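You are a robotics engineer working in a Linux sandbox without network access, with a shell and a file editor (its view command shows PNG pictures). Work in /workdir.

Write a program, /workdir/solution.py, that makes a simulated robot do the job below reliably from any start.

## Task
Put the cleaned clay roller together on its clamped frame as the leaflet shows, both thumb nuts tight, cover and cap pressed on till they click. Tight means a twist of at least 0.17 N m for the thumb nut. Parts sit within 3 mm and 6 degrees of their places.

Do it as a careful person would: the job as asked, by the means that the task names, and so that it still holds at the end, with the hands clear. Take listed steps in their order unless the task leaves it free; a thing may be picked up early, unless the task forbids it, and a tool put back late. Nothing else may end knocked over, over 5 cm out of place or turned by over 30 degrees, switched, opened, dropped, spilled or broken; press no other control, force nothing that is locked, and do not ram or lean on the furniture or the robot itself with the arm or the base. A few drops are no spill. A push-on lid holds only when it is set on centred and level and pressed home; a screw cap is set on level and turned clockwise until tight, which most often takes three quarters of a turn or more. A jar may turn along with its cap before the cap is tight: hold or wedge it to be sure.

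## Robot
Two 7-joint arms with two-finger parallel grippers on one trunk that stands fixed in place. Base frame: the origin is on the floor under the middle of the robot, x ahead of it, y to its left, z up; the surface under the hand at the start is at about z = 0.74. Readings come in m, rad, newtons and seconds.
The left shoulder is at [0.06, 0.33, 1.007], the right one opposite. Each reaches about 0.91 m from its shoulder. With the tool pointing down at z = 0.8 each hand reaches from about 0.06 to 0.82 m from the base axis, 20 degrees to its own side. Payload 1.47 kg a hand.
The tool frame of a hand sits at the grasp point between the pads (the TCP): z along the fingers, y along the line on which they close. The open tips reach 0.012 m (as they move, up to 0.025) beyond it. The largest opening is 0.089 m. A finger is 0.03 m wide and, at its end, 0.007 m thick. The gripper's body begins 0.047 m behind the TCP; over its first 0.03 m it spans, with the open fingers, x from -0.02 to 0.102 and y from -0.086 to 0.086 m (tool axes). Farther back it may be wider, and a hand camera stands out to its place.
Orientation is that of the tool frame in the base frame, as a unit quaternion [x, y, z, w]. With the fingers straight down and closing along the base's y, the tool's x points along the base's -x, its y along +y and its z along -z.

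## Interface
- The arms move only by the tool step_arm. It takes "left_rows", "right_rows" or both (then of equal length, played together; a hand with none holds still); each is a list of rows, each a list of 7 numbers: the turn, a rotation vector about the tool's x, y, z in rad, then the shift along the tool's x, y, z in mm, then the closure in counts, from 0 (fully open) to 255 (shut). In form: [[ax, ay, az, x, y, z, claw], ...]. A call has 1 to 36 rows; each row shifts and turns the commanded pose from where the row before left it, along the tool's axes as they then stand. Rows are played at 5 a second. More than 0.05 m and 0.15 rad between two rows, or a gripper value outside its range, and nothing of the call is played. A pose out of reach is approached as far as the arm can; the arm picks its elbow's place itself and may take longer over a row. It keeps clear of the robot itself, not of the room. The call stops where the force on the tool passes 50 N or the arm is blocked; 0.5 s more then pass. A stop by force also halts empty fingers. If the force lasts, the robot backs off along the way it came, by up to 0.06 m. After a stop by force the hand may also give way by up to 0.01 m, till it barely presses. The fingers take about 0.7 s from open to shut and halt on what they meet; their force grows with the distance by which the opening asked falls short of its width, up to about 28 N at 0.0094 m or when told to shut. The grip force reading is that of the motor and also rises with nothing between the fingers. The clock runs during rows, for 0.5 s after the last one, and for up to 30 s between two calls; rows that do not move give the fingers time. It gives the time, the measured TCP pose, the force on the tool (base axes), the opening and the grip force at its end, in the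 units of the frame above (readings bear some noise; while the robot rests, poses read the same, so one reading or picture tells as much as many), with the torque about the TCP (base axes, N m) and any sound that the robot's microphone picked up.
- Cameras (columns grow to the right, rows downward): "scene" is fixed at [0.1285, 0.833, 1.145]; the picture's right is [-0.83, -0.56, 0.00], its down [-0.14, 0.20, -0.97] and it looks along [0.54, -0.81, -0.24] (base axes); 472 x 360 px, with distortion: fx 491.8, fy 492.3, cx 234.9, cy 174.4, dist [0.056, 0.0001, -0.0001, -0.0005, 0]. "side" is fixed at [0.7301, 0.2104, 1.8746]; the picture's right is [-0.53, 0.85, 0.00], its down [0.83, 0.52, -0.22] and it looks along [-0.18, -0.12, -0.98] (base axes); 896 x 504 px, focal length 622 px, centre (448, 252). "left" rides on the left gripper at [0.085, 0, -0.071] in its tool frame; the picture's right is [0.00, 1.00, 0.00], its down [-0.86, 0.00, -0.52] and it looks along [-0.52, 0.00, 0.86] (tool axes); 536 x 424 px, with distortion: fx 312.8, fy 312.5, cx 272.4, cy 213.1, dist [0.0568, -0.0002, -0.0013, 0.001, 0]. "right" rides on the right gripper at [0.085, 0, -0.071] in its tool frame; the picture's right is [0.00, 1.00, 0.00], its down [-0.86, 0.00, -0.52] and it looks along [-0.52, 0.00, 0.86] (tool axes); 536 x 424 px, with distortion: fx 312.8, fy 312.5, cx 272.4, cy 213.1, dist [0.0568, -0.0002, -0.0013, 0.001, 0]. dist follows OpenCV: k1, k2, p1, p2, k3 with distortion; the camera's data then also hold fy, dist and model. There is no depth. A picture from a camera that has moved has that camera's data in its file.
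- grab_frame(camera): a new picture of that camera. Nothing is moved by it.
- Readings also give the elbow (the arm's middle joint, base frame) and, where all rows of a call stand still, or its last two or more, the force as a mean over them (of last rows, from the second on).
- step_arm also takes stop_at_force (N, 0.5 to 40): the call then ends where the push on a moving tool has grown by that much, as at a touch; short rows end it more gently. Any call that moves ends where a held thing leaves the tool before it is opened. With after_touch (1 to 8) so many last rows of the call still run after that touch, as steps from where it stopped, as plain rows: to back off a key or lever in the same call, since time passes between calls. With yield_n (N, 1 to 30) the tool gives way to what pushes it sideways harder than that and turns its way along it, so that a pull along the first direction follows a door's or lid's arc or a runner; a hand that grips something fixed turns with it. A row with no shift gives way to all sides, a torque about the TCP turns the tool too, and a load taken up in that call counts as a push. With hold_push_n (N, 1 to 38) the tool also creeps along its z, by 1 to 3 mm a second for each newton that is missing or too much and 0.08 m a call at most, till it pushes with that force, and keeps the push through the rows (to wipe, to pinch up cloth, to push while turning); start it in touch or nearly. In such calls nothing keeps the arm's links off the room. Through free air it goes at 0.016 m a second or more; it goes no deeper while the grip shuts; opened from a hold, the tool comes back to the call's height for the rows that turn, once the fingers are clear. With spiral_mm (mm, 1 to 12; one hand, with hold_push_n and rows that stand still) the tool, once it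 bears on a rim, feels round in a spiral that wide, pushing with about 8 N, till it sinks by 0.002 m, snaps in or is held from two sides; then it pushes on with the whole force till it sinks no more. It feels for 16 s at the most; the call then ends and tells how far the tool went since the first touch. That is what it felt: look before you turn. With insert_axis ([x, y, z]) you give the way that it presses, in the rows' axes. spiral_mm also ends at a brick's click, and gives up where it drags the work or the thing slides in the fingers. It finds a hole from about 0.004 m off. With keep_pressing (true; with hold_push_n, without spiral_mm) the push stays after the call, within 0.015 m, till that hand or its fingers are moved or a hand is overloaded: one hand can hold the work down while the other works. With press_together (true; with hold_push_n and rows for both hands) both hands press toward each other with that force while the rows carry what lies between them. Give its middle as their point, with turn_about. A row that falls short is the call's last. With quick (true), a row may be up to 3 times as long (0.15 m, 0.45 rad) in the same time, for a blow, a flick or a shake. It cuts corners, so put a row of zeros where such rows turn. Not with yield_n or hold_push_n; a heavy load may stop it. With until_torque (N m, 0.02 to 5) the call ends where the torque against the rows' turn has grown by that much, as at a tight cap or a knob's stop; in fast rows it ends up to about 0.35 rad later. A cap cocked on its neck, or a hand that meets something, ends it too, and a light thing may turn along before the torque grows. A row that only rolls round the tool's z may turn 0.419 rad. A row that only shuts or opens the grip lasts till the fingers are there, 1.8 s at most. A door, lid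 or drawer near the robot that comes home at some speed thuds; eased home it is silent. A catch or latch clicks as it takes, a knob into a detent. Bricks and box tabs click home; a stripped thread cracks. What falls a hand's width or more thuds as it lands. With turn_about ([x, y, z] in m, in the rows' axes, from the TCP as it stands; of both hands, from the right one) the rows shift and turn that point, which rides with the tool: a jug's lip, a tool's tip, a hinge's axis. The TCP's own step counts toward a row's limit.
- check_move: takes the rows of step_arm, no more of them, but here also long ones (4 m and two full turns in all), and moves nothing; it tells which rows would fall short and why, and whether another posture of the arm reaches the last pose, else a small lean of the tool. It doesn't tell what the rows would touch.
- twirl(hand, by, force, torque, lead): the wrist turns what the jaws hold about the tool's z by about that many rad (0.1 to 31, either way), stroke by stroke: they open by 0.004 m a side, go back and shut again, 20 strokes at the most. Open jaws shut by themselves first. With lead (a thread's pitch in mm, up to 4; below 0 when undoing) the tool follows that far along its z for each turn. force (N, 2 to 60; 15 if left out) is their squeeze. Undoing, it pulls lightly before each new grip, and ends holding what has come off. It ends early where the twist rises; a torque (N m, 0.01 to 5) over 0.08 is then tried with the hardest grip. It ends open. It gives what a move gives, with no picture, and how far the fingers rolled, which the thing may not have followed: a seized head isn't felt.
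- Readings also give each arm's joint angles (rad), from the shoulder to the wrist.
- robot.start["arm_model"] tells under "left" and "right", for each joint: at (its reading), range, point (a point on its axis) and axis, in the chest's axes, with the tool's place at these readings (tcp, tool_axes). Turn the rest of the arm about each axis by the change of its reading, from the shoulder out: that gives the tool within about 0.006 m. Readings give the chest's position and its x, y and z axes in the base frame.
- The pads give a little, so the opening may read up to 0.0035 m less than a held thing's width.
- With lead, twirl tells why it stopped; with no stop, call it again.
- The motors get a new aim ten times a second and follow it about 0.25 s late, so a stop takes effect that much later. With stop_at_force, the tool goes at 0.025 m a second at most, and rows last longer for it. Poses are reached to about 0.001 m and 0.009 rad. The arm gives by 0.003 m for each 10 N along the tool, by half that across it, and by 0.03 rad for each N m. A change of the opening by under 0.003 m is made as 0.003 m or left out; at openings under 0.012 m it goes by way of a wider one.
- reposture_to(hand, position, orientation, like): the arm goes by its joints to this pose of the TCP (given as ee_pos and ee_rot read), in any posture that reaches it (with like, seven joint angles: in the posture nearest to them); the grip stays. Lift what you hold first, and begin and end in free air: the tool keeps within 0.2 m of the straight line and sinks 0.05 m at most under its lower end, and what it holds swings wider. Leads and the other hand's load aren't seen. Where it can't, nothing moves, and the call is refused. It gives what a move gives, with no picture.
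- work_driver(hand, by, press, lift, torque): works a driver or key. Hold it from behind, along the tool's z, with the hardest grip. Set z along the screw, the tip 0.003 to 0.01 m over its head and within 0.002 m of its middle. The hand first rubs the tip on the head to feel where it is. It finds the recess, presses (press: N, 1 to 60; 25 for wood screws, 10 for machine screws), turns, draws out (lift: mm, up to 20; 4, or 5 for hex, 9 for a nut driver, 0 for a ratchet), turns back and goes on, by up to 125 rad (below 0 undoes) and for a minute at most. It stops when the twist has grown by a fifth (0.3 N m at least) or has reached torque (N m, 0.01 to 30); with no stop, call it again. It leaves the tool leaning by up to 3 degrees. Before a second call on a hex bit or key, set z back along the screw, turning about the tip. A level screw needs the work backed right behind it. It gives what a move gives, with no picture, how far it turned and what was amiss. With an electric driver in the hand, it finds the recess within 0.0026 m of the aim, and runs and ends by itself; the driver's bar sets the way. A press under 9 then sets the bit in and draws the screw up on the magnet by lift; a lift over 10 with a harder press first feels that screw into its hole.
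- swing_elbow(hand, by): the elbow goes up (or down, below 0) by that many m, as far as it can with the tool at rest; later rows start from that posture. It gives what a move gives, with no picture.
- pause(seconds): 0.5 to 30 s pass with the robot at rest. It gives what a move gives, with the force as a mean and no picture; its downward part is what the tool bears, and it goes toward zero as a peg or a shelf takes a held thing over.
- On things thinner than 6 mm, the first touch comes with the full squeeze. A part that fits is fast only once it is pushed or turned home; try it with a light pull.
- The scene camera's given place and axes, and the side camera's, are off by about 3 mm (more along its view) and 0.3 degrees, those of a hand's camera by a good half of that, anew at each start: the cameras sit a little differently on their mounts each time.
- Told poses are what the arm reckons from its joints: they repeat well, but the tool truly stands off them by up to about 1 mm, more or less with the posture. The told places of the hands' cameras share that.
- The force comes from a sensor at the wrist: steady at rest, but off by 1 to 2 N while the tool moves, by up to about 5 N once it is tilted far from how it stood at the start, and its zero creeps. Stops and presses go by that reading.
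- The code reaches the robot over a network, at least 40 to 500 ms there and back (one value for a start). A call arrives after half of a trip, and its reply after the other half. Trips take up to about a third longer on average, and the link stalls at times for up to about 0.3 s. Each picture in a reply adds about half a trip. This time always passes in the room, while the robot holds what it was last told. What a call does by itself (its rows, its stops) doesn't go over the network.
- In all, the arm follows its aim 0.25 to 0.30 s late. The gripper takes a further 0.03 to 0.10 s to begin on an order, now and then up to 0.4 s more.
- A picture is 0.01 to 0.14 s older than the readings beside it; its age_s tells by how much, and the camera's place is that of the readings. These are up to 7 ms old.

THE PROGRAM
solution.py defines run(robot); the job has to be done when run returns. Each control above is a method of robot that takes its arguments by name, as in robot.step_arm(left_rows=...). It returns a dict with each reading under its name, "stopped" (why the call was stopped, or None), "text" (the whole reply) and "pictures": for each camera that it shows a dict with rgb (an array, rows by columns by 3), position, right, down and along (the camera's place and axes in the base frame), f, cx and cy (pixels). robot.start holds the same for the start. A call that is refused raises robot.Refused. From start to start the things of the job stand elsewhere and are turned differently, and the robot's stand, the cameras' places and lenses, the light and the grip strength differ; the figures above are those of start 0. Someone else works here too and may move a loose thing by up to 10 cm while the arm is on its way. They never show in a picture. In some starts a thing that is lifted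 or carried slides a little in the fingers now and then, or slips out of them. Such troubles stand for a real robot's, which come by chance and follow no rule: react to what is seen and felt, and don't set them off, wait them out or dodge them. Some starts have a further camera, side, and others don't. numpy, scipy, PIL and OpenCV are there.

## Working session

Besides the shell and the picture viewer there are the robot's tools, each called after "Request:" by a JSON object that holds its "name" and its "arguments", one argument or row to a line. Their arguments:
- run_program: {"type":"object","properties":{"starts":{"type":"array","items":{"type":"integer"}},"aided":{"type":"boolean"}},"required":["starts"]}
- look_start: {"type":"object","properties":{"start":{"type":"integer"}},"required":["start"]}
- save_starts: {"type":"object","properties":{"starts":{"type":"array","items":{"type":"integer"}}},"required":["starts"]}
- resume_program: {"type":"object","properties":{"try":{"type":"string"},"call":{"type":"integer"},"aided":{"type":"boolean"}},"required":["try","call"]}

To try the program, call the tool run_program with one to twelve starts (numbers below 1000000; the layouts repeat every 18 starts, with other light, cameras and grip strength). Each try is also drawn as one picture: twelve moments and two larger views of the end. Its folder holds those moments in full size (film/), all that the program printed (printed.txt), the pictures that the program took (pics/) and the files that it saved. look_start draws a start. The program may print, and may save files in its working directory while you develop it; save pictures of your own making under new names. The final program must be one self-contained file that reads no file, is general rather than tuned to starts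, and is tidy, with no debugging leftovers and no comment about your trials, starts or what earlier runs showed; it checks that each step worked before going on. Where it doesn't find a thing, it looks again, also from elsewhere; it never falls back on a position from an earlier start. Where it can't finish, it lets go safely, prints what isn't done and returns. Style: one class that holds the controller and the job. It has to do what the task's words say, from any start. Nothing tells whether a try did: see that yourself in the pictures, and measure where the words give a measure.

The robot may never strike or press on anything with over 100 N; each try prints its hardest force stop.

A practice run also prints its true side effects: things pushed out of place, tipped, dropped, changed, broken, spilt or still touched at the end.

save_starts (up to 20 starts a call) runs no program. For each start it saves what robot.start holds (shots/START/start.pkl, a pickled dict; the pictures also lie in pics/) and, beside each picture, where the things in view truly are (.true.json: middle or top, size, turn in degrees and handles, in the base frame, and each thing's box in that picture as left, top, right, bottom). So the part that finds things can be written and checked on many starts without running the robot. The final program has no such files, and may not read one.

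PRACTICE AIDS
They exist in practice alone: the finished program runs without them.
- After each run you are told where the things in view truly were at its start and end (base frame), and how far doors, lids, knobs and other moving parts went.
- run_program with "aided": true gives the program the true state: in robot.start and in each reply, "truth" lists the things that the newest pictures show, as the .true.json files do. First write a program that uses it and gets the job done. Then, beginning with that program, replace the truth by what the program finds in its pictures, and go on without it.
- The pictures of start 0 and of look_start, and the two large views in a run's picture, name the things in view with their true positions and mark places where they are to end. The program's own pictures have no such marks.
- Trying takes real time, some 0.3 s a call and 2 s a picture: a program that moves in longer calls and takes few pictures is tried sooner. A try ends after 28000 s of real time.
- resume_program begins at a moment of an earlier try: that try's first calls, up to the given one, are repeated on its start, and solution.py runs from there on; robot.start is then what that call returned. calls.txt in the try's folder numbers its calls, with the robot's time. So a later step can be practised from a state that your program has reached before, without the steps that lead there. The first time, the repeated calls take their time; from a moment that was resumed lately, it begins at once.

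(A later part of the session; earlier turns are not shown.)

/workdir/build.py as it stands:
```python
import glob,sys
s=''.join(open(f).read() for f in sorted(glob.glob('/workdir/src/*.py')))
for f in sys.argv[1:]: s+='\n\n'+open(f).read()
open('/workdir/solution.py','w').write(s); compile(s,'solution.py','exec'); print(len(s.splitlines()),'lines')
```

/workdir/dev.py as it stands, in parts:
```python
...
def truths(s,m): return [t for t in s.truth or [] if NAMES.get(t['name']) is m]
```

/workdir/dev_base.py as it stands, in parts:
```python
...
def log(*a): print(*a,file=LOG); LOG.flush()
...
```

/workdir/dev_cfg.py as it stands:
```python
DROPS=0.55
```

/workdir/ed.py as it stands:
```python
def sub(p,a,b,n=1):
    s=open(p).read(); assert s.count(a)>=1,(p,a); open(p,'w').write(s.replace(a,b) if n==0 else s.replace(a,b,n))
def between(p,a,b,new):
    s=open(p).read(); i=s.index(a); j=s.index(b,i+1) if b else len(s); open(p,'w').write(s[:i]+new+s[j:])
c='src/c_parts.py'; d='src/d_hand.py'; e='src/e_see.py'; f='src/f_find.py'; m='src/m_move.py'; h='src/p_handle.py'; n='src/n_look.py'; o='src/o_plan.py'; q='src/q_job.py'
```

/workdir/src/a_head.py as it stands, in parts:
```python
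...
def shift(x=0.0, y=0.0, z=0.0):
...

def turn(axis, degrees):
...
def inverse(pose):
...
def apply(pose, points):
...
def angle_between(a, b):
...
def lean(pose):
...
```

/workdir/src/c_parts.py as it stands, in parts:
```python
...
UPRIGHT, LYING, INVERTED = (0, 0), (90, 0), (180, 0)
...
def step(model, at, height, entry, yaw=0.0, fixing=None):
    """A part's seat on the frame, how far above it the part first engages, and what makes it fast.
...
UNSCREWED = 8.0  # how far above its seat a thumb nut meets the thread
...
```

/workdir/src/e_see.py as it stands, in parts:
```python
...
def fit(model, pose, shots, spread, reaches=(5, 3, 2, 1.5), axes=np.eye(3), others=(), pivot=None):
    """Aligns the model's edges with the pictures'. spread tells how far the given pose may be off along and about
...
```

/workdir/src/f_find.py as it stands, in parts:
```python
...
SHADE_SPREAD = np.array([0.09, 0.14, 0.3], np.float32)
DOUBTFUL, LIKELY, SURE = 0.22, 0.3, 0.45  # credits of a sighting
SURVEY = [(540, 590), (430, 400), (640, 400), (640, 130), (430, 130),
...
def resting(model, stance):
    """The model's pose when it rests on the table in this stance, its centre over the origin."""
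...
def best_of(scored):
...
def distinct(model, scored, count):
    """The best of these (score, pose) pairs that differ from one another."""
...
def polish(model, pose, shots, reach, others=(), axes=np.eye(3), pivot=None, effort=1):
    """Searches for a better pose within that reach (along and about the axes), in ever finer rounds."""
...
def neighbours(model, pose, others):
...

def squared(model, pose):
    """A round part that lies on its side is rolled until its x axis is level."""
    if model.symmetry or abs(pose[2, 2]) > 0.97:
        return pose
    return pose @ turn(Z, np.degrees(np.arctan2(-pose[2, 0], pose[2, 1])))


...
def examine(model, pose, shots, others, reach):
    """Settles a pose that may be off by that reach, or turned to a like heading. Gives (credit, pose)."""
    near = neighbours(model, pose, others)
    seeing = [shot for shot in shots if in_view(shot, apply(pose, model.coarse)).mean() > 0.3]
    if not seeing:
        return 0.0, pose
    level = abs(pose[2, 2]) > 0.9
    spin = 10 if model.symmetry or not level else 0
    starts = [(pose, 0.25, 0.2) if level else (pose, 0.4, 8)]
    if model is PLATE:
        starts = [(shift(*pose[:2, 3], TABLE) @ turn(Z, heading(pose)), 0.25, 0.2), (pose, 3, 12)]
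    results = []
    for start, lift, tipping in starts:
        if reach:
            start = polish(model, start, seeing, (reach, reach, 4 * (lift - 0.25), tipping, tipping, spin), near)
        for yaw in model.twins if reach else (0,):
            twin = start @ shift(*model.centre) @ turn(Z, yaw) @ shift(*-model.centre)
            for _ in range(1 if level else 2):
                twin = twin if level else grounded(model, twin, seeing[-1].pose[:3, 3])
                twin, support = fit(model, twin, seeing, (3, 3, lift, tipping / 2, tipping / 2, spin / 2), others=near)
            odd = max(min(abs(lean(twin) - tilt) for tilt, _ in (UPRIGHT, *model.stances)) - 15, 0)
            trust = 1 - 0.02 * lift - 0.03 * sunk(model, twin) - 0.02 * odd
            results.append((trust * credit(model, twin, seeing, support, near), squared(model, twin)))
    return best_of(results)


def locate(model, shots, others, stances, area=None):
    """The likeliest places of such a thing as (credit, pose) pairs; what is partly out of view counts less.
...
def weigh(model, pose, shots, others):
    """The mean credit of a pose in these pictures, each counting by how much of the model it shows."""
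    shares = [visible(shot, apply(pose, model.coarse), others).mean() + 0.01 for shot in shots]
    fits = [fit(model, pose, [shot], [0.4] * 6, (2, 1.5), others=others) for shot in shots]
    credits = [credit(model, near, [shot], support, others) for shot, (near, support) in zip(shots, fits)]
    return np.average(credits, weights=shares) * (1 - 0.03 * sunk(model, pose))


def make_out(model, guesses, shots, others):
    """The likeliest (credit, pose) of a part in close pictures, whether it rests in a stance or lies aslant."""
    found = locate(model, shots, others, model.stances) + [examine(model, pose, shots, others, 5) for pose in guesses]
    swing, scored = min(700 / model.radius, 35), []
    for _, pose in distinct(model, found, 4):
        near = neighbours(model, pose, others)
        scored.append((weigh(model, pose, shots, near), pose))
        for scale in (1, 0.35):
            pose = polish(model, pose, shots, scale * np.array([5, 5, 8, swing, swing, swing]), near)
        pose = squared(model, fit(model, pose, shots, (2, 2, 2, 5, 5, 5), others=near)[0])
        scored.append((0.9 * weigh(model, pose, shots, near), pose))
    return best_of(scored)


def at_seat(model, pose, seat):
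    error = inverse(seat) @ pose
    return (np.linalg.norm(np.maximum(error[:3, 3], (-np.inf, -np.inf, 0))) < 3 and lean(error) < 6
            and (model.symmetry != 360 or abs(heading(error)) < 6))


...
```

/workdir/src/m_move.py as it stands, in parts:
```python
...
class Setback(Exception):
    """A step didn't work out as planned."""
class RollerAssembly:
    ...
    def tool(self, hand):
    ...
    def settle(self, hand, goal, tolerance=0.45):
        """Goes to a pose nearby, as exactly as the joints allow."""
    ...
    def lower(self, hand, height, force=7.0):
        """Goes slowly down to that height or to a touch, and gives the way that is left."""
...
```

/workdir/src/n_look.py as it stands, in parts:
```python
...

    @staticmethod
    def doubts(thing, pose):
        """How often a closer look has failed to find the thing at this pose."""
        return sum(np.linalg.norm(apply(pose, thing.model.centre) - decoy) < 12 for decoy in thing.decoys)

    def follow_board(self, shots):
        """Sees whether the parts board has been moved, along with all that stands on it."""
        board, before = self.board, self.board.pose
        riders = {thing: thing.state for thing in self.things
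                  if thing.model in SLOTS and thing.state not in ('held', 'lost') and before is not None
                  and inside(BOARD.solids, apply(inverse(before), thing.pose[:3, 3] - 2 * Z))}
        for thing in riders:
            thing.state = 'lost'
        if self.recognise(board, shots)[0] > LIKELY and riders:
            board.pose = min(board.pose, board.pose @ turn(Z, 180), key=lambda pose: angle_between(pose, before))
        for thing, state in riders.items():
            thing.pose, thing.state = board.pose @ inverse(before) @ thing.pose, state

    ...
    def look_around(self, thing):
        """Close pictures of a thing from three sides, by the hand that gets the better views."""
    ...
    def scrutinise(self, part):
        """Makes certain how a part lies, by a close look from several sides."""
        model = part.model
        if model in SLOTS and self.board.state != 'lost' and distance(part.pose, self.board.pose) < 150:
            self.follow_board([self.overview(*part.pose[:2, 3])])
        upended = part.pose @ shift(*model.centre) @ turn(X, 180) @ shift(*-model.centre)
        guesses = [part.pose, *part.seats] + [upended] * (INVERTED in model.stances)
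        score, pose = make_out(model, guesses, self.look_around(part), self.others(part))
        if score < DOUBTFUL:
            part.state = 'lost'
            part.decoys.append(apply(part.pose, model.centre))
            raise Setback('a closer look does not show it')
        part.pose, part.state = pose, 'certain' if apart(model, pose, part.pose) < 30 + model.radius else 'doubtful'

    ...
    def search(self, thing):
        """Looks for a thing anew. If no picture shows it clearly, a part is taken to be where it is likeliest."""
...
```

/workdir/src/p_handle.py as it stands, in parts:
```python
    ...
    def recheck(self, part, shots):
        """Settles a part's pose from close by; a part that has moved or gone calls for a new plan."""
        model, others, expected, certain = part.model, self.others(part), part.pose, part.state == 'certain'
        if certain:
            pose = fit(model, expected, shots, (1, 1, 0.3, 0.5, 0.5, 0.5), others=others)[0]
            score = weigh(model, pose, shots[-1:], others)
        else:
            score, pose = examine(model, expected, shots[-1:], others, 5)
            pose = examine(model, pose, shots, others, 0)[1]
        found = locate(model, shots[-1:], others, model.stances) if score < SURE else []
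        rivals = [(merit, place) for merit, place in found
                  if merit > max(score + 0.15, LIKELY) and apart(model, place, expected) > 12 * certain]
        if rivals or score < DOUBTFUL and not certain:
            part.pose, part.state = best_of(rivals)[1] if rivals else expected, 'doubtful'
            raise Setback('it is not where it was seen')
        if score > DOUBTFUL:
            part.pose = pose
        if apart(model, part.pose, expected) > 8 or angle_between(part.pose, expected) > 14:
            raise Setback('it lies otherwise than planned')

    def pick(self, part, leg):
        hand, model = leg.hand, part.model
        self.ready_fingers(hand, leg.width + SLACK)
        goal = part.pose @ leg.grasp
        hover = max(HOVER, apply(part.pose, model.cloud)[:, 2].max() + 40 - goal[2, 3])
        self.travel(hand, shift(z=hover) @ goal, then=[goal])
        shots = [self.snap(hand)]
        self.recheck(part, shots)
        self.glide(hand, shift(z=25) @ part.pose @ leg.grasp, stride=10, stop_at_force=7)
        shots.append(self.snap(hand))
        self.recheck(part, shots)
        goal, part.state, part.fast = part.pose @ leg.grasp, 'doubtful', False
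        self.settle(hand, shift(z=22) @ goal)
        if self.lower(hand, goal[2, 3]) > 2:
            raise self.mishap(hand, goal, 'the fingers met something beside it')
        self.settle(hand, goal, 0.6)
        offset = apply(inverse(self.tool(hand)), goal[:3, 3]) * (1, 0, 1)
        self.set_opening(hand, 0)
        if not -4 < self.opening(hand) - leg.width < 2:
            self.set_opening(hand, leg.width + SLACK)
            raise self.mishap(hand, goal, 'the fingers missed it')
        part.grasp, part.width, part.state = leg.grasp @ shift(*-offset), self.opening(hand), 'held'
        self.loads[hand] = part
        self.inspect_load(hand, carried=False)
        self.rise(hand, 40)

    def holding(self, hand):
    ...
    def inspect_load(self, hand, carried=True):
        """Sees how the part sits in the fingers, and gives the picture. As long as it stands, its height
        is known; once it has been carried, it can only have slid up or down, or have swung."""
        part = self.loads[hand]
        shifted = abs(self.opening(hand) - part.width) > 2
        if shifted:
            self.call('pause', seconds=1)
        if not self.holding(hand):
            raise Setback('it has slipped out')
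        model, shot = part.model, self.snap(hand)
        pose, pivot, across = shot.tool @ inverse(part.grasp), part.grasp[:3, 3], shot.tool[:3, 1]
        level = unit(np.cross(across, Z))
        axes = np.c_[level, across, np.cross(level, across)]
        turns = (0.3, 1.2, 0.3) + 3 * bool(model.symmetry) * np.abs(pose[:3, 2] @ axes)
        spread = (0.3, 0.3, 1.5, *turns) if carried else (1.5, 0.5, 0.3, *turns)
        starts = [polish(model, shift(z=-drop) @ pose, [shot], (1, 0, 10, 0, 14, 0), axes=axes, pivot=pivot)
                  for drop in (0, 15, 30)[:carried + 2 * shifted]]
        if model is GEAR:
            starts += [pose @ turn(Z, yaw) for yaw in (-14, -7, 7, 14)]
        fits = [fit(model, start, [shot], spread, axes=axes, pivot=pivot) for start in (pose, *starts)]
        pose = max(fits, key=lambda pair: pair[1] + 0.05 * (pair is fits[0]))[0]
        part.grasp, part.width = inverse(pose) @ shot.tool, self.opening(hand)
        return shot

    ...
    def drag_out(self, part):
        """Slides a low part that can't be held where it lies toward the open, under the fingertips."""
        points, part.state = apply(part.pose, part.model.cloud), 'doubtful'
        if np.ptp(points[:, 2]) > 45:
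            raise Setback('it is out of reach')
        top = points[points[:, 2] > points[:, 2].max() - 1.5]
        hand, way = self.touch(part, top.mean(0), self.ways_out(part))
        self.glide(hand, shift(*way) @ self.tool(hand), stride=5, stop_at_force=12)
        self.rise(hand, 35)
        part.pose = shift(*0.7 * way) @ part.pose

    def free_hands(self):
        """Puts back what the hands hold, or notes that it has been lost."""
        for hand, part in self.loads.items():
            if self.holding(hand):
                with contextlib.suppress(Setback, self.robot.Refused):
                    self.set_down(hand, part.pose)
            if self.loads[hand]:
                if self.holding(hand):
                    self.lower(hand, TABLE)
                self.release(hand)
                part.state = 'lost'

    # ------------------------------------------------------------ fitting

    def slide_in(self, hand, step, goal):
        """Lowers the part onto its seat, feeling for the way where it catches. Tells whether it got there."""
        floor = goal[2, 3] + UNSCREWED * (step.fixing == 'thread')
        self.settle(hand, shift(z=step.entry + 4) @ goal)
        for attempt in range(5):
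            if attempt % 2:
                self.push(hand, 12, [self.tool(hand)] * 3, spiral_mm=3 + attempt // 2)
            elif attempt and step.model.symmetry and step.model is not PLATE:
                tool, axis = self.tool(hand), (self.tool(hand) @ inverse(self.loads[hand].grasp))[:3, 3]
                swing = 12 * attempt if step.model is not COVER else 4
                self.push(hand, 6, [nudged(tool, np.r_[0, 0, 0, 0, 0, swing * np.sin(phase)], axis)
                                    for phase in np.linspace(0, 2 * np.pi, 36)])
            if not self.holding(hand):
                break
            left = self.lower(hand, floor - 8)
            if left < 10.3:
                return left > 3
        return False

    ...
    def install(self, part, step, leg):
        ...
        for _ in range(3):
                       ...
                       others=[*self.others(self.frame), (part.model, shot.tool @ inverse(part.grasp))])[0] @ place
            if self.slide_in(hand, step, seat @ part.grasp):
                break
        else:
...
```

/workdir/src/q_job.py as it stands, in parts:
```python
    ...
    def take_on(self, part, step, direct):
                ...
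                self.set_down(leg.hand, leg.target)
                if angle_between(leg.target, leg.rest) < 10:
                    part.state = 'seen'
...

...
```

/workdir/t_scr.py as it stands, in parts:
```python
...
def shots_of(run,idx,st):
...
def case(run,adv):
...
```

```bash
cd /workdir && cat > /tmp/e1.py <<'EOF'
from ed import *
sub(f,"            twin = start @ shift(*model.centre) @ turn(Z, yaw) @ shift(*-model.centre)\n","            twin = flipped(model, start, Z, yaw)\n")
sub(f,'''def squared(''','''def flipped(model, pose, axis, degrees):
    """The pose turned about one of the model's own axes through its centre."""
    return pose @ shift(*model.centre) @ turn(axis, degrees) @ shift(*-model.centre)


def squared(''')
between(f,"def make_out(","def at_seat(",'''def make_out(model, guess, seats, shots, others):
    """The likeliest (credit, pose) of a part in close pictures, whether it rests in a stance or lies aslant."""
    guesses = [guess, *seats] + [flipped(model, guess, X, 180)] * (INVERTED in model.stances)
    found = [examine(model, pose, shots, others, 5) for pose in guesses]
    found += locate(model, shots, others, model.stances, (apply(guess, model.centre), 50 + model.radius))
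    scored = [(weigh(model, pose, shots, others), pose) for _, pose in distinct(model, found, 5)]
    reach = np.array([5, 5, 8] + [min(700 / model.radius, 35)] * 3)
    for count in (4, 2):
        for _, pose in distinct(model, scored, count):
            near = neighbours(model, pose, others)
            for scale, effort in ((1, 10 - count), (0.6, 3), (0.3, 2)):
                pose = polish(model, pose, shots, scale * reach, near, effort=effort)
            for yaw in model.twins:
                twin = fit(model, flipped(model, pose, Z, yaw), shots, (2, 2, 2, 5, 5, 5), others=near)[0]
                scored.append((0.9 * weigh(model, twin, shots, near), squared(model, twin)))
    return best_of(scored)


''')
sub(f,'''how much of the model it shows."""
''','''how much of the model it shows."""
    others = neighbours(model, pose, others)
''')
between(n,"        upended = part.pose","            part.state = 'lost'",'''        score, pose = make_out(model, part.pose, part.seats, self.look_around(part), self.others(part))
        if score < LIKELY + 0.03 - 0.04 * part.hunts:
''')
sub(n,'''            part.state = 'lost'
            part.decoys.append(apply(part.pose, model.centre))
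            raise Setback('a closer look does not show it')
''','''            raise self.give_up_on(part, 'a closer look does not show it')
''')
sub(n,'''    def follow_board(''','''    @staticmethod
    def give_up_on(part, reason):
        """Notes that what was taken for the part may be something else, and gives the setback to raise."""
        part.state = 'lost'
        part.decoys.append(apply(part.pose, part.model.centre))
        return Setback(reason)

    def follow_board(''')
sub(o,"            raise Setback('it is out of reach')","            raise self.give_up_on(part, 'it is out of reach')")
sub(h,"            raise Setback('it is out of reach')","            raise self.give_up_on(part, 'it is out of reach')")
sub(h,"        found = locate(model, shots[-1:], others, model.stances) if score < SURE else []\n",
"        area = apply(expected, model.centre), 110 + model.radius\n        found = locate(model, shots[-1:], others, model.stances, area) if score < SURE else []\n")
sub(q,"if angle_between(leg.target, leg.rest) < 10:","if abs(lean(leg.target) - lean(leg.rest)) < 5:")
sub(h,"pair[1] + 0.05 * (pair is fits[0]))[0]","pair[1] + 0.08 * (pair is fits[0]))[0]")
sub(h,'''        self.inspect_load(hand, carried=False)
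''','''        self.inspect_load(hand, carried=False)
        part.first_grasp = part.grasp
''')
between(h,"    def slide_in(","        for attempt in range(5):",'''    def slide_in(self, hand, step, seat):
        """Lowers the part onto its seat, feeling for the way where it catches. Tells whether it got there,
        which takes a touch at the right height, with or without the slide that the part was seen to make."""
        part = self.loads[hand]
        self.settle(hand, shift(z=step.entry + 4) @ seat @ part.grasp)
        low, high = sorted((seat @ grasp)[2, 3] + UNSCREWED * (step.fixing == 'thread')
                           for grasp in (part.grasp, part.first_grasp))
''')
sub(h,"inverse(self.loads[hand].grasp))[:3, 3]","inverse(part.grasp))[:3, 3]")
sub(h,'''            left = self.lower(hand, floor - 8)
            if left < 10.3:
                return left > 3
''','''            left = self.lower(hand, low - 8)
            if self.tool(hand)[2, 3] < high + 2.3:
                return left > 3
''')
sub(h,"self.slide_in(hand, step, seat @ part.grasp)","self.slide_in(hand, step, seat)")
EOF
PYTHONPATH=.:$PYTHONPATH python3 /tmp/e1.py; cat > t_mo.py <<'EOF'
from t_scr import *
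cases=[a.split(':') for a in sys.argv[2:]]
for run,adv in cases[int(sys.argv[1])::2]:
    adv=int(adv); c=case(run,adv); S=shots_of(run,c.idx[-3:],c.st); M=c.model; t0=time.time()
    g=c.pose
    if c.state=='lost':
        L=open(f'runs/{run}/log.txt').read().split(f' adv {adv} ')[1]; import re
        p=np.array(re.search(r'found [a-z ]+\[([^]]*)\]',L)[1].split(),float); g=shift(*p[:2],0)@resting(M,UPRIGHT if M.radius<50 else LYING)
    sc,P=make_out(M,g,[c.seat],S,c.others); C=apply(P,M.centre)
    t=min(truths(S[-1],M),key=lambda t:np.linalg.norm(np.array(t['centre'])*1000-C),default=None)
    print(run,adv,M.name,round(sc,2),round(lean(P)),*([(C-np.array(t['centre'])*1000).round(1),t['tilt']] if t else []),f'{time.time()-t0:.0f}s',flush=True)
EOF
for k in 0 1; do OMP_NUM_THREADS=1 python3 t_mo.py $k 017_start1:{9,12,15,16} 017_start3:{1,3,8,16,27,29} 017_start5:{3,4,5,9} & done; wait
```

```text
017_start1 9 thumb nut 0.53 0 [0.6 0.1 0.1] 0 14s
017_start1 12 gear 0.44 0 [-0.4 -0.3 -0. ] 0 15s
017_start1 15 gear 0.41 16 [0.5 0.1 0.5] 16 14s
017_start1 16 gear 0.26 118 [ 1.886e+02 -6.037e+02  6.000e-01] 16 14s
017_start3 1 bush 0.43 180 [0.  0.6 0.5] 180 14s
017_start3 3 bush 0.48 73 [-0.9  1.  -0.9] 74 13s
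017_start3 8 short roller 0.58 0 [ 0.4 -0.8  0.2] 0 7s
017_start3 16 thumb nut 0.46 88 [ 0.2 -1.4 -0.9] 90 13s
017_start3 27 gear 0.56 0 [-0.2  1.  -0.6] 0 19s
017_start3 29 gear 0.47 0 [-0.3 -1.2 -0.1] 0 15s
017_start5 3 long roller 0.28 87 [575.6 -52.4 696.1] 90 8s
017_start5 4 long roller 0.08 87 [ 780.7 -525.1  708.5] 90 8s
017_start5 5 long roller 0.13 80 [ 761.2 -855.4  704.5] 90 9s
017_start5 9 long roller 0.26 87 [572.8 -34.8 696.3] 90 8s
```

```bash
cd /workdir && sed -i 's/score < LIKELY + 0.03 - 0.04 \* part.hunts/score < CLEAR - 0.02 * part.hunts/' src/n_look.py && sed -i 's/^DOUBTFUL, LIKELY, SURE = 0.22, 0.3, 0.45/DOUBTFUL, LIKELY, CLEAR, SURE = 0.22, 0.3, 0.34, 0.45/' src/f_find.py && echo "DROPS=0.0" > dev_cfg.py && python3 build.py dev_base.py dev_cfg.py dev_log.py
```

```text
1953 lines
```

Request:
{"name": "run_program", "arguments": {
  "starts": [0,2,10,114,116,117,119,120],
  "aided": true
}}

```text
start 0: the program ran to its end; ended at 1282 s after 444 calls; force stops 0; side effects: none; picture: runs/018_start0/film.png
truly, at the start (base frame, m): roller bush middle [0.552, 0.102, 0.76], turned -6.0 degrees; long roller middle [0.681, 0.303, 0.83], turned -87.0 degrees; roller gear middle [0.441, -0.059, 0.748], turned 142.0 degrees; roller bush middle [0.591, 0.176, 0.748], turned -121.0 degrees; short roller middle [0.677, 0.37, 0.818], turned -87.0 degrees; roller gear middle [0.376, 0.053, 0.748], turned 137.0 degrees; spacer tube middle [0.673, 0.437, 0.815], turned -87.0 degrees; spacer tube middle [0.573, 0.431, 0.815], turned -87.0 degrees; roller side plate middle [0.806, -0.219, 0.746], turned 154.0 degrees; roller hand crank middle [0.637, -0.121, 0.761], turned -136.0 degrees; thumb nut middle [0.516, -0.161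, 0.748], turned -40.0 degrees; thumb nut middle [0.693, 0.131, 0.748], turned 160.0 degrees; gear cover middle [0.431, -0.361, 0.75], turned -80.0 degrees; shaft cap middle [0.481, -0.219, 0.748], turned -44.0 degrees; roller parts board middle [0.627, 0.365, 0.76], turned -87.0 degrees
truly, at the end (base frame, m): roller bush middle [0.608, -0.007, 0.769], turned 45.0 degrees; long roller middle [0.583, -0.006, 0.847], turned -90.0 degrees; roller gear middle [0.583, -0.007, 0.899], turned -179.0 degrees; roller bush middle [0.583, -0.007, 0.77], turned -31.0 degrees; short roller middle [0.608, -0.006, 0.835], turned -164.0 degrees; roller gear middle [0.608, -0.006, 0.899], turned 106.0 degrees; spacer tube middle [0.582, 0.102, 0.824], turned 0.0 degrees; spacer tube middle [0.608, 0.047, 0.824], turned -105.0 degrees; roller side plate middle [0.595, 0.044, 0.885], turned -90.0 degrees; roller hand crank middle [0.583, -0.033, 0.933], turned -90.0 degrees; thumb nut middle [0.582, 0.102, 0.899], turned 97.0 degrees; thumb nut middle [0.608, 0.048, 0.899], turned 121.0 degrees; gear cover middle [0.595, -0.007, 0.901], turned -90.0 degrees; shaft cap middle [0.583, -0.006, 0.93], turned -45.0 degrees; wrapped clay bar middle [0.485, -0.66, 0.749], turned -82.0 degrees; candle packet middle [0.595, -0.66, 0.749], turned -100.0 degrees
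The gear needs another try: it is not where it was seen.
The clay roller is put together.

start 2: the program ran to its end; ended at 1276 s after 448 calls; force stops 0; side effects: none; picture: runs/018_start2/film.png
truly, at the start (base frame, m): roller bush middle [0.751, 0.211, 0.748], turned 45.0 degrees; long roller middle [0.767, 0.358, 0.83], turned -82.0 degrees; roller gear middle [0.698, -0.1, 0.748], turned -26.0 degrees; roller bush middle [0.481, 0.329, 0.748], turned -55.0 degrees; short roller middle [0.757, 0.424, 0.818], turned -82.0 degrees; roller gear middle [0.525, -0.242, 0.748], turned -95.0 degrees; spacer tube middle [0.748, 0.491, 0.815], turned -82.0 degrees; spacer tube middle [0.649, 0.476, 0.815], turned -82.0 degrees; roller side plate middle [0.665, -0.331, 0.746], turned -174.0 degrees; roller hand crank middle [0.5, -0.012, 0.761], turned -47.0 degrees; thumb nut middle [0.492, 0.137, 0.748], turned 80.0 degrees; thumb nut middle [0.566, 0.432, 0.748], turned -72.0 degrees; gear cover middle [0.46, -0.108, 0.75], turned 118.0 degrees; shaft cap middle [0.518, -0.305, 0.748], turned 13.0 degrees
truly, at the end (base frame, m): roller bush middle [0.658, 0.043, 0.769], turned 63.0 degrees; long roller middle [0.633, 0.043, 0.847], turned -90.0 degrees; roller gear middle [0.633, 0.044, 0.899], turned -1.0 degrees; roller bush middle [0.633, 0.043, 0.77], turned -165.0 degrees; short roller middle [0.658, 0.044, 0.835], turned -77.0 degrees; roller gear middle [0.658, 0.043, 0.899], turned -165.0 degrees; spacer tube middle [0.632, 0.152, 0.824], turned -169.0 degrees; spacer tube middle [0.659, 0.098, 0.824], turned -45.0 degrees; roller side plate middle [0.645, 0.094, 0.885], turned -90.0 degrees; roller hand crank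 middle [0.632, 0.017, 0.933], turned -92.0 degrees; thumb nut middle [0.658, 0.098, 0.899], turned -94.0 degrees; thumb nut middle [0.632, 0.152, 0.899], turned 51.0 degrees; gear cover middle [0.645, 0.043, 0.901], turned -90.0 degrees; shaft cap middle [0.633, 0.044, 0.93], turned 133.0 degrees; wrapped clay bar middle [0.535, -0.61, 0.749], turned -82.0 degrees; pink mailer left inner wall middle [0.55, -0.722, 0.741], turned to 0.0 degrees (shut 90.0, open 0.0)
truly, parts that move: pink mailer left inner wall turns from 90 (shut) to 0 (open) degrees: 0 at the start, 0 to 0 on the way, 0 at the end
The side plate needs another try: it is not where it was seen.
The crank needs another try: the fingers met something beside it.
The clay roller is put together.

start 10: the program ran to its end; ended at 2947 s after 1003 calls; force stops 0; side effects: none; picture: runs/018_start10/film.png
truly, at the start (base frame, m): roller bush middle [0.432, 0.167, 0.748], turned -138.0 degrees; long roller middle [0.696, 0.217, 0.83], turned -94.0 degrees; roller gear middle [0.569, -0.197, 0.748], turned 43.0 degrees; roller bush middle [0.745, 0.445, 0.748], turned -110.0 degrees; short roller middle [0.701, 0.284, 0.818], turned -94.0 degrees; roller gear middle [0.489, -0.122, 0.748], turned -43.0 degrees; spacer tube middle [0.707, 0.351, 0.815], turned -94.0 degrees; spacer tube middle [0.607, 0.358, 0.815], turned -94.0 degrees; roller side plate middle [0.716, -0.19, 0.755], turned 89.0 degrees; roller hand crank middle [0.537, -0.294, 0.761], turned -116.0 degrees; thumb nut middle [0.47, 0.405, 0.748], turned 46.0 degrees; thumb nut middle [0.774, 0.143, 0.748], turned 87.0 degrees; gear cover middle [0.521, -0.049, 0.75], turned 21.0 degrees; shaft cap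 middle [0.727, 0.028, 0.748], turned -59.0 degrees; roller parts board middle [0.651, 0.285, 0.76], turned -94.0 degrees
truly, at the end (base frame, m): roller bush middle [0.658, -0.007, 0.769], turned -140.0 degrees; long roller middle [0.633, -0.007, 0.847], turned -179.0 degrees; roller gear middle [0.658, -0.007, 0.899], turned 104.0 degrees; roller bush middle [0.633, -0.007, 0.77], turned -58.0 degrees; short roller middle [0.658, -0.007, 0.835], turned -168.0 degrees; roller gear middle [0.633, -0.007, 0.899], turned 1.0 degrees; spacer tube middle [0.658, 0.048, 0.824], turned 106.0 degrees; spacer tube middle [0.632, 0.102, 0.824], turned 13.0 degrees; roller side plate middle [0.645, 0.044, 0.885], turned -90.0 degrees; roller hand crank middle [0.634, -0.033, 0.933], turned -89.0 degrees; thumb nut middle [0.632, 0.102, 0.899], turned 78.0 degrees; thumb nut middle [0.658, 0.048, 0.899], turned -87.0 degrees; gear cover middle [0.646, -0.007, 0.901], turned -90.0 degrees; shaft cap middle [0.633, -0.007, 0.93], turned 46.0 degrees; wrapped clay bar middle [0.535, -0.66, 0.749], turned -82.0 degrees
The crank needs another try: it has slipped out.
The crank needs another try: a closer look does not show it.
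The crank needs another try: it is not where it was seen.
The crank needs another try: it lies otherwise than planned.
The crank needs another try: it is not where it was seen.
The crank needs another try: it is not where it was seen.
The clay roller is put together.

start 114: the program ran to its end; ended at 2432 s after 875 calls; force stops 0; side effects: none; picture: runs/018_start114/film.png
truly, at the start (base frame, m): roller bush middle [0.367, 0.234, 0.748], turned 164.0 degrees; long roller middle [0.556, 0.195, 0.83], turned -81.0 degrees; roller gear middle [0.297, 0.043, 0.748], turned 58.0 degrees; roller bush middle [0.574, 0.002, 0.748], turned -109.0 degrees; short roller middle [0.545, 0.261, 0.818], turned -81.0 degrees; roller gear middle [0.305, -0.14, 0.748], turned 59.0 degrees; spacer tube middle [0.534, 0.327, 0.815], turned -81.0 degrees; spacer tube middle [0.435, 0.311, 0.815], turned -81.0 degrees; roller side plate middle [0.678, -0.376, 0.746], turned -144.0 degrees; roller hand crank middle [0.447, -0.252, 0.761], turned -105.0 degrees; thumb nut middle [0.378, -0.395, 0.748], turned 1.0 degrees; thumb nut middle [0.382, -0.074, 0.748], turned 136.0 degrees; gear cover middle [0.599, -0.206, 0.75], turned -6.0 degrees; shaft cap middle [0.511, 0.102, 0.748], turned 117.0 degrees; roller parts board middle [0.496, 0.25, 0.76], turned -81.0 degrees
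truly, at the end (base frame, m): roller bush middle [0.482, -0.107, 0.769], turned 0.0 degrees; long roller middle [0.482, -0.106, 0.847], turned -2.0 degrees; roller gear middle [0.297, 0.043, 0.748], turned 58.0 degrees; roller bush middle [0.507, -0.108, 0.77], turned -51.0 degrees; short roller middle [0.508, -0.108, 0.835], turned -6.0 degrees; roller gear middle [0.347, -0.226, 0.752], turned 178.0 degrees; spacer tube middle [0.482, 0.002, 0.824], turned -135.0 degrees; spacer tube middle [0.508, -0.052, 0.824], turned -60.0 degrees; roller side plate middle [0.495, -0.056, 0.885], turned -90.0 degrees; roller hand crank middle [0.447, -0.252, 0.761], turned -105.0 degrees; thumb nut middle [0.482, 0.002, 0.899], turned 94.0 degrees; thumb nut middle [0.508, -0.052, 0.899], turned 67.0 degrees; gear cover middle [0.599, -0.206, 0.75], turned -6.0 degrees; shaft cap middle [0.511, 0.102, 0.748], turned 117.0 degrees; wrapped clay bar middle [0.385, -0.76, 0.749], turned -82.0 degrees; candle packet middle [0.495, -0.76, 0.749], turned -100.0 degrees
The short roller needs another try: it is not where it was seen.
The short roller needs another try: it has slipped out.
The thumb nut needs another try: it has slipped out.
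The thumb nut needs another try: it has slipped out.
The gear needs another try: it is not where it was seen.
The gear needs another try: it has slipped out.
The gear needs another try: it has slipped out.
The gear needs another try: it lies otherwise than planned.
The gear needs another try: it lies otherwise than planned.
The gear needs another try: it lies otherwise than planned.
The gear needs another try: it lies otherwise than planned.
The gear needs another try: it lies otherwise than planned.
The gear needs another try: it lies otherwise than planned.
The gear needs another try: it lies otherwise than planned.
The gear needs another try: it lies otherwise than planned.
The gear needs another try: it lies otherwise than planned.
The gear needs another try: it lies otherwise than planned.
The gear needs another try: it lies otherwise than planned.
The gear needs another try: it lies otherwise than planned.
The gear needs another try: it lies otherwise than planned.
The gear needs another try: it lies otherwise than planned.
The gear needs another try: it lies otherwise than planned.
The gear needs another try: it lies otherwise than planned.
The gear needs another try: it lies otherwise than planned.
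The gear needs another try: it lies otherwise than planned.
The gear needs another try: it lies otherwise than planned.
The gear needs another try: it is not where it was seen.
The gear needs another try: it lies otherwise than planned.
The gear needs another try: it lies otherwise than planned.
Stopped: the gear could not be fitted. Not fitted: gear, gear, cover, crank, cap

start 116: the program ran to its end; ended at 3090 s after 862 calls; force stops 0; side effects: mill bush on the floor; picture: runs/018_start116/film.png
truly, at the start (base frame, m): roller bush middle [0.686, 0.268, 0.748], turned -144.0 degrees; long roller middle [0.537, 0.311, 0.83], turned -84.0 degrees; roller gear middle [0.488, -0.063, 0.748], turned -9.0 degrees; roller bush middle [0.509, 0.118, 0.748], turned 141.0 degrees; short roller middle [0.53, 0.377, 0.818], turned -84.0 degrees; roller gear middle [0.41, -0.12, 0.748], turned -38.0 degrees; spacer tube middle [0.523, 0.444, 0.815], turned -84.0 degrees; spacer tube middle [0.423, 0.433, 0.815], turned -84.0 degrees; roller side plate middle [0.77, -0.234, 0.752], turned 173.0 degrees; roller hand crank middle [0.552, -0.189, 0.761], turned 61.0 degrees; thumb nut middle [0.674, 0.154, 0.748], turned -2.0 degrees; thumb nut middle [0.73, 0.081, 0.748], turned -180.0 degrees; gear cover middle [0.416, 0.099, 0.75], turned 9.0 degrees; shaft cap middle [0.74, 0.179, 0.748], turned -38.0 degrees; roller parts board middle [0.481, 0.369, 0.76], turned -84.0 degrees; cheek rest middle [0.659, -0.185, 0.746], turned -90.0 degrees
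truly, at the end (base frame, m): roller bush middle [0.33, -0.009, 0.008], turned 83.0 degrees; long roller middle [0.537, 0.311, 0.83], turned -84.0 degrees; roller gear middle [0.488, -0.063, 0.748], turned -9.0 degrees; roller bush middle [0.608, 0.043, 0.77], turned 22.0 degrees; short roller middle [0.53, 0.377, 0.818], turned -84.0 degrees; roller gear middle [0.41, -0.12, 0.748], turned -38.0 degrees; spacer tube middle [0.523, 0.444, 0.815], turned -84.0 degrees; spacer tube middle [0.423, 0.433, 0.815], turned -84.0 degrees; roller side plate middle [0.77, -0.234, 0.752], turned 173.0 degrees; roller hand crank middle [0.552, -0.189, 0.761], turned 61.0 degrees; thumb nut middle [0.674, 0.154, 0.748], turned -2.0 degrees; thumb nut middle [0.73, 0.081, 0.748], turned -180.0 degrees; gear cover middle [0.416, 0.099, 0.75], turned 9.0 degrees; shaft cap middle [0.74, 0.179, 0.748], turned -38.0 degrees; wrapped clay bar middle [0.485, -0.61, 0.749], turned -82.0 degrees; pink mailer left inner wall middle [0.5, -0.722, 0.741], turned to 0.0 degrees (shut 90.0, open 0.0)
truly, parts that move: pink mailer left inner wall turns from 90 (shut) to 0 (open) degrees: 0 at the start, 0 to 0 on the way, 0 at the end; pink mailer left front ear turns from 90 (shut) to 0 (open) degrees: -0 at the start, -0 to -0 on the way, -0 at the end
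The bush needs another try: the fingers missed it.
The bush needs another try: the fingers missed it.
The bush needs another try: it has slipped out.
The bush needs another try: it has slipped out.
The bush needs another try: a closer look does not show it.
The bush needs another try: a closer look does not show it.
The bush needs another try: a closer look does not show it.
The bush needs another try: a closer look does not show it.
The bush needs another try: a closer look does not show it.
The bush needs another try: it is out of reach.
The bush needs another try: a closer look does not show it.
The bush needs another try: a closer look does not show it.
The bush needs another try: a closer look does not show it.
The bush needs another try: a closer look does not show it.
The bush needs another try: a closer look does not show it.
The bush needs another try: a closer look does not show it.
The bush needs another try: a closer look does not show it.
The bush needs another try: a closer look does not show it.
Stopped: the bush could not be fitted. Not fitted: bush, long roller, short roller, spacer tube, spacer tube, side plate, thumb nut, thumb nut, gear, gear, cover, crank, cap

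start 117: the program ran to its end; ended at 1173 s after 396 calls; force stops 0; side effects: none; picture: runs/018_start117/film.png
truly, at the start (base frame, m): roller bush middle [0.618, 0.149, 0.748], turned -142.0 degrees; long roller middle [0.461, 0.291, 0.83], turned -66.0 degrees; roller gear middle [0.338, 0.025, 0.748], turned -166.0 degrees; roller bush middle [0.485, 0.177, 0.748], turned 119.0 degrees; short roller middle [0.434, 0.352, 0.818], turned -66.0 degrees; roller gear middle [0.43, -0.121, 0.748], turned 28.0 degrees; spacer tube middle [0.407, 0.414, 0.815], turned -66.0 degrees; spacer tube middle [0.315, 0.373, 0.815], turned -66.0 degrees; roller side plate middle [0.686, -0.285, 0.746], turned 176.0 degrees; roller hand crank middle [0.325, -0.206, 0.761], turned 104.0 degrees; thumb nut middle [0.421, -0.203, 0.748], turned -118.0 degrees; thumb nut middle [0.401, 0.057, 0.748], turned 109.0 degrees; gear cover middle [0.608, 0.033, 0.75], turned 59.0 degrees; shaft cap middle [0.574, 0.235, 0.748], turned 83.0 degrees; roller parts board middle [0.389, 0.33, 0.76], turned -66.0 degrees
truly, at the end (base frame, m): roller bush middle [0.483, -0.007, 0.77], turned -27.0 degrees; long roller middle [0.483, -0.007, 0.847], turned -179.0 degrees; roller gear middle [0.508, -0.007, 0.899], turned 14.0 degrees; roller bush middle [0.508, -0.007, 0.769], turned -45.0 degrees; short roller middle [0.508, -0.007, 0.835], turned -79.0 degrees; roller gear middle [0.483, -0.006, 0.899], turned 1.0 degrees; spacer tube middle [0.482, 0.102, 0.824], turned -104.0 degrees; spacer tube middle [0.508, 0.048, 0.824], turned 150.0 degrees; roller side plate middle [0.495, 0.044, 0.885], turned -90.0 degrees; roller hand crank middle [0.484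, -0.033, 0.933], turned -89.0 degrees; thumb nut middle [0.482, 0.102, 0.899], turned 34.0 degrees; thumb nut middle [0.508, 0.048, 0.899], turned -3.0 degrees; gear cover middle [0.495, -0.007, 0.901], turned -90.0 degrees; shaft cap middle [0.483, -0.007, 0.93], turned 69.0 degrees; wrapped clay bar middle [0.385, -0.66, 0.749], turned -82.0 degrees; candle packet middle [0.495, -0.66, 0.749], turned -100.0 degrees
The clay roller is put together.

start 119: the program ran to its end; ended at 1140 s after 412 calls; force stops 0; side effects: none; picture: runs/018_start119/film.png
truly, at the start (base frame, m): roller bush middle [0.788, 0.182, 0.748], turned -177.0 degrees; long roller middle [0.665, 0.358, 0.83], turned -90.0 degrees; roller gear middle [0.48, -0.142, 0.748], turned -172.0 degrees; roller bush middle [0.716, 0.365, 0.748], turned 13.0 degrees; short roller middle [0.665, 0.425, 0.818], turned -90.0 degrees; roller gear middle [0.708, -0.009, 0.748], turned -82.0 degrees; spacer tube middle [0.665, 0.492, 0.815], turned -90.0 degrees; spacer tube middle [0.565, 0.492, 0.815], turned -90.0 degrees; roller side plate middle [0.698, -0.154, 0.758], turned 123.0 degrees; roller hand crank middle [0.551, -0.137, 0.761], turned -51.0 degrees; thumb nut middle [0.44, 0.324, 0.748], turned -19.0 degrees; thumb nut middle [0.51, 0.106, 0.748], turned 80.0 degrees; gear cover middle [0.449, 0.048, 0.75], turned 16.0 degrees; shaft cap middle [0.738, 0.228, 0.748], turned -165.0 degrees; roller parts board middle [0.615, 0.422, 0.76], turned -90.0 degrees
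truly, at the end (base frame, m): roller bush middle [0.658, 0.093, 0.769], turned -122.0 degrees; long roller middle [0.633, 0.093, 0.847], turned 85.0 degrees; roller gear middle [0.658, 0.093, 0.899], turned -69.0 degrees; roller bush middle [0.633, 0.093, 0.77], turned -165.0 degrees; short roller middle [0.658, 0.093, 0.835], turned -159.0 degrees; roller gear middle [0.633, 0.093, 0.899], turned -94.0 degrees; spacer tube middle [0.658, 0.148, 0.824], turned -105.0 degrees; spacer tube middle [0.632, 0.202, 0.824], turned -165.0 degrees; roller side plate middle [0.646, 0.144, 0.885], turned -90.0 degrees; roller hand crank middle [0.631, 0.066, 0.933], turned -93.0 degrees; thumb nut middle [0.632, 0.202, 0.899], turned 90.0 degrees; thumb nut middle [0.658, 0.148, 0.899], turned -94.0 degrees; gear cover middle [0.646, 0.093, 0.901], turned -90.0 degrees; shaft cap middle [0.633, 0.093, 0.93], turned 90.0 degrees; wrapped clay bar middle [0.535, -0.56, 0.749], turned -82.0 degrees; pink mailer left front ear middle [0.465, -0.745, 0.741], turned to -0.0 degrees (shut 90.0, open 0.0)
truly, parts that move: pink mailer left inner wall turns from 90 (shut) to 0 (open) degrees: 0 at the start, 0 to 0 on the way, 0 at the end; pink mailer left front ear turns from 90 (shut) to 0 (open) degrees: -0 at the start, -0 to -0 on the way, -0 at the end
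The clay roller is put together.

start 120: the program ran to its end; ended at 1212 s after 436 calls; force stops 0; side effects: none; picture: runs/018_start120/film.png
truly, at the start (base frame, m): roller bush middle [0.381, 0.035, 0.748], turned -16.0 degrees; long roller middle [0.49, 0.158, 0.83], turned -83.0 degrees; roller gear middle [0.29, 0.132, 0.748], turned -62.0 degrees; roller bush middle [0.562, 0.279, 0.748], turned 88.0 degrees; short roller middle [0.482, 0.225, 0.818], turned -83.0 degrees; roller gear middle [0.471, -0.203, 0.748], turned -168.0 degrees; spacer tube middle [0.474, 0.291, 0.815], turned -83.0 degrees; spacer tube middle [0.374, 0.279, 0.815], turned -83.0 degrees; roller side plate middle [0.381, -0.124, 0.746], turned 96.0 degrees; roller hand crank middle [0.612, -0.061, 0.761], turned -121.0 degrees; thumb nut middle [0.42, 0.075, 0.748], turned -70.0 degrees; thumb nut middle [0.568, -0.191, 0.748], turned 90.0 degrees; gear cover middle [0.315, -0.256, 0.75], turned 26.0 degrees; shaft cap middle [0.314, 0.043, 0.748], turned -166.0 degrees; roller parts board middle [0.433, 0.216, 0.76], turned -83.0 degrees
truly, at the end (base frame, m): roller bush middle [0.508, -0.107, 0.769], turned 161.0 degrees; long roller middle [0.483, -0.107, 0.847], turned -90.0 degrees; roller gear middle [0.508, -0.108, 0.899], turned 14.0 degrees; roller bush middle [0.482, -0.107, 0.77], turned -31.0 degrees; short roller middle [0.508, -0.108, 0.835], turned 104.0 degrees; roller gear middle [0.483, -0.108, 0.899], turned 179.0 degrees; spacer tube middle [0.508, -0.052, 0.824], turned -45.0 degrees; spacer tube middle [0.482, 0.001, 0.824], turned -120.0 degrees; roller side plate middle [0.496, -0.056, 0.885], turned -90.0 degrees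; roller hand crank middle [0.482, -0.135, 0.933], turned -91.0 degrees; thumb nut middle [0.482, 0.002, 0.899], turned -143.0 degrees; thumb nut middle [0.508, -0.052, 0.899], turned -174.0 degrees; gear cover middle [0.496, -0.107, 0.901], turned -90.0 degrees; shaft cap middle [0.483, -0.108, 0.93], turned 89.0 degrees; wrapped clay bar middle [0.385, -0.76, 0.749], turned -82.0 degrees; candle packet middle [0.495, -0.76, 0.749], turned -100.0 degrees
The gear needs another try: it lies otherwise than planned.
The clay roller is put together.
```

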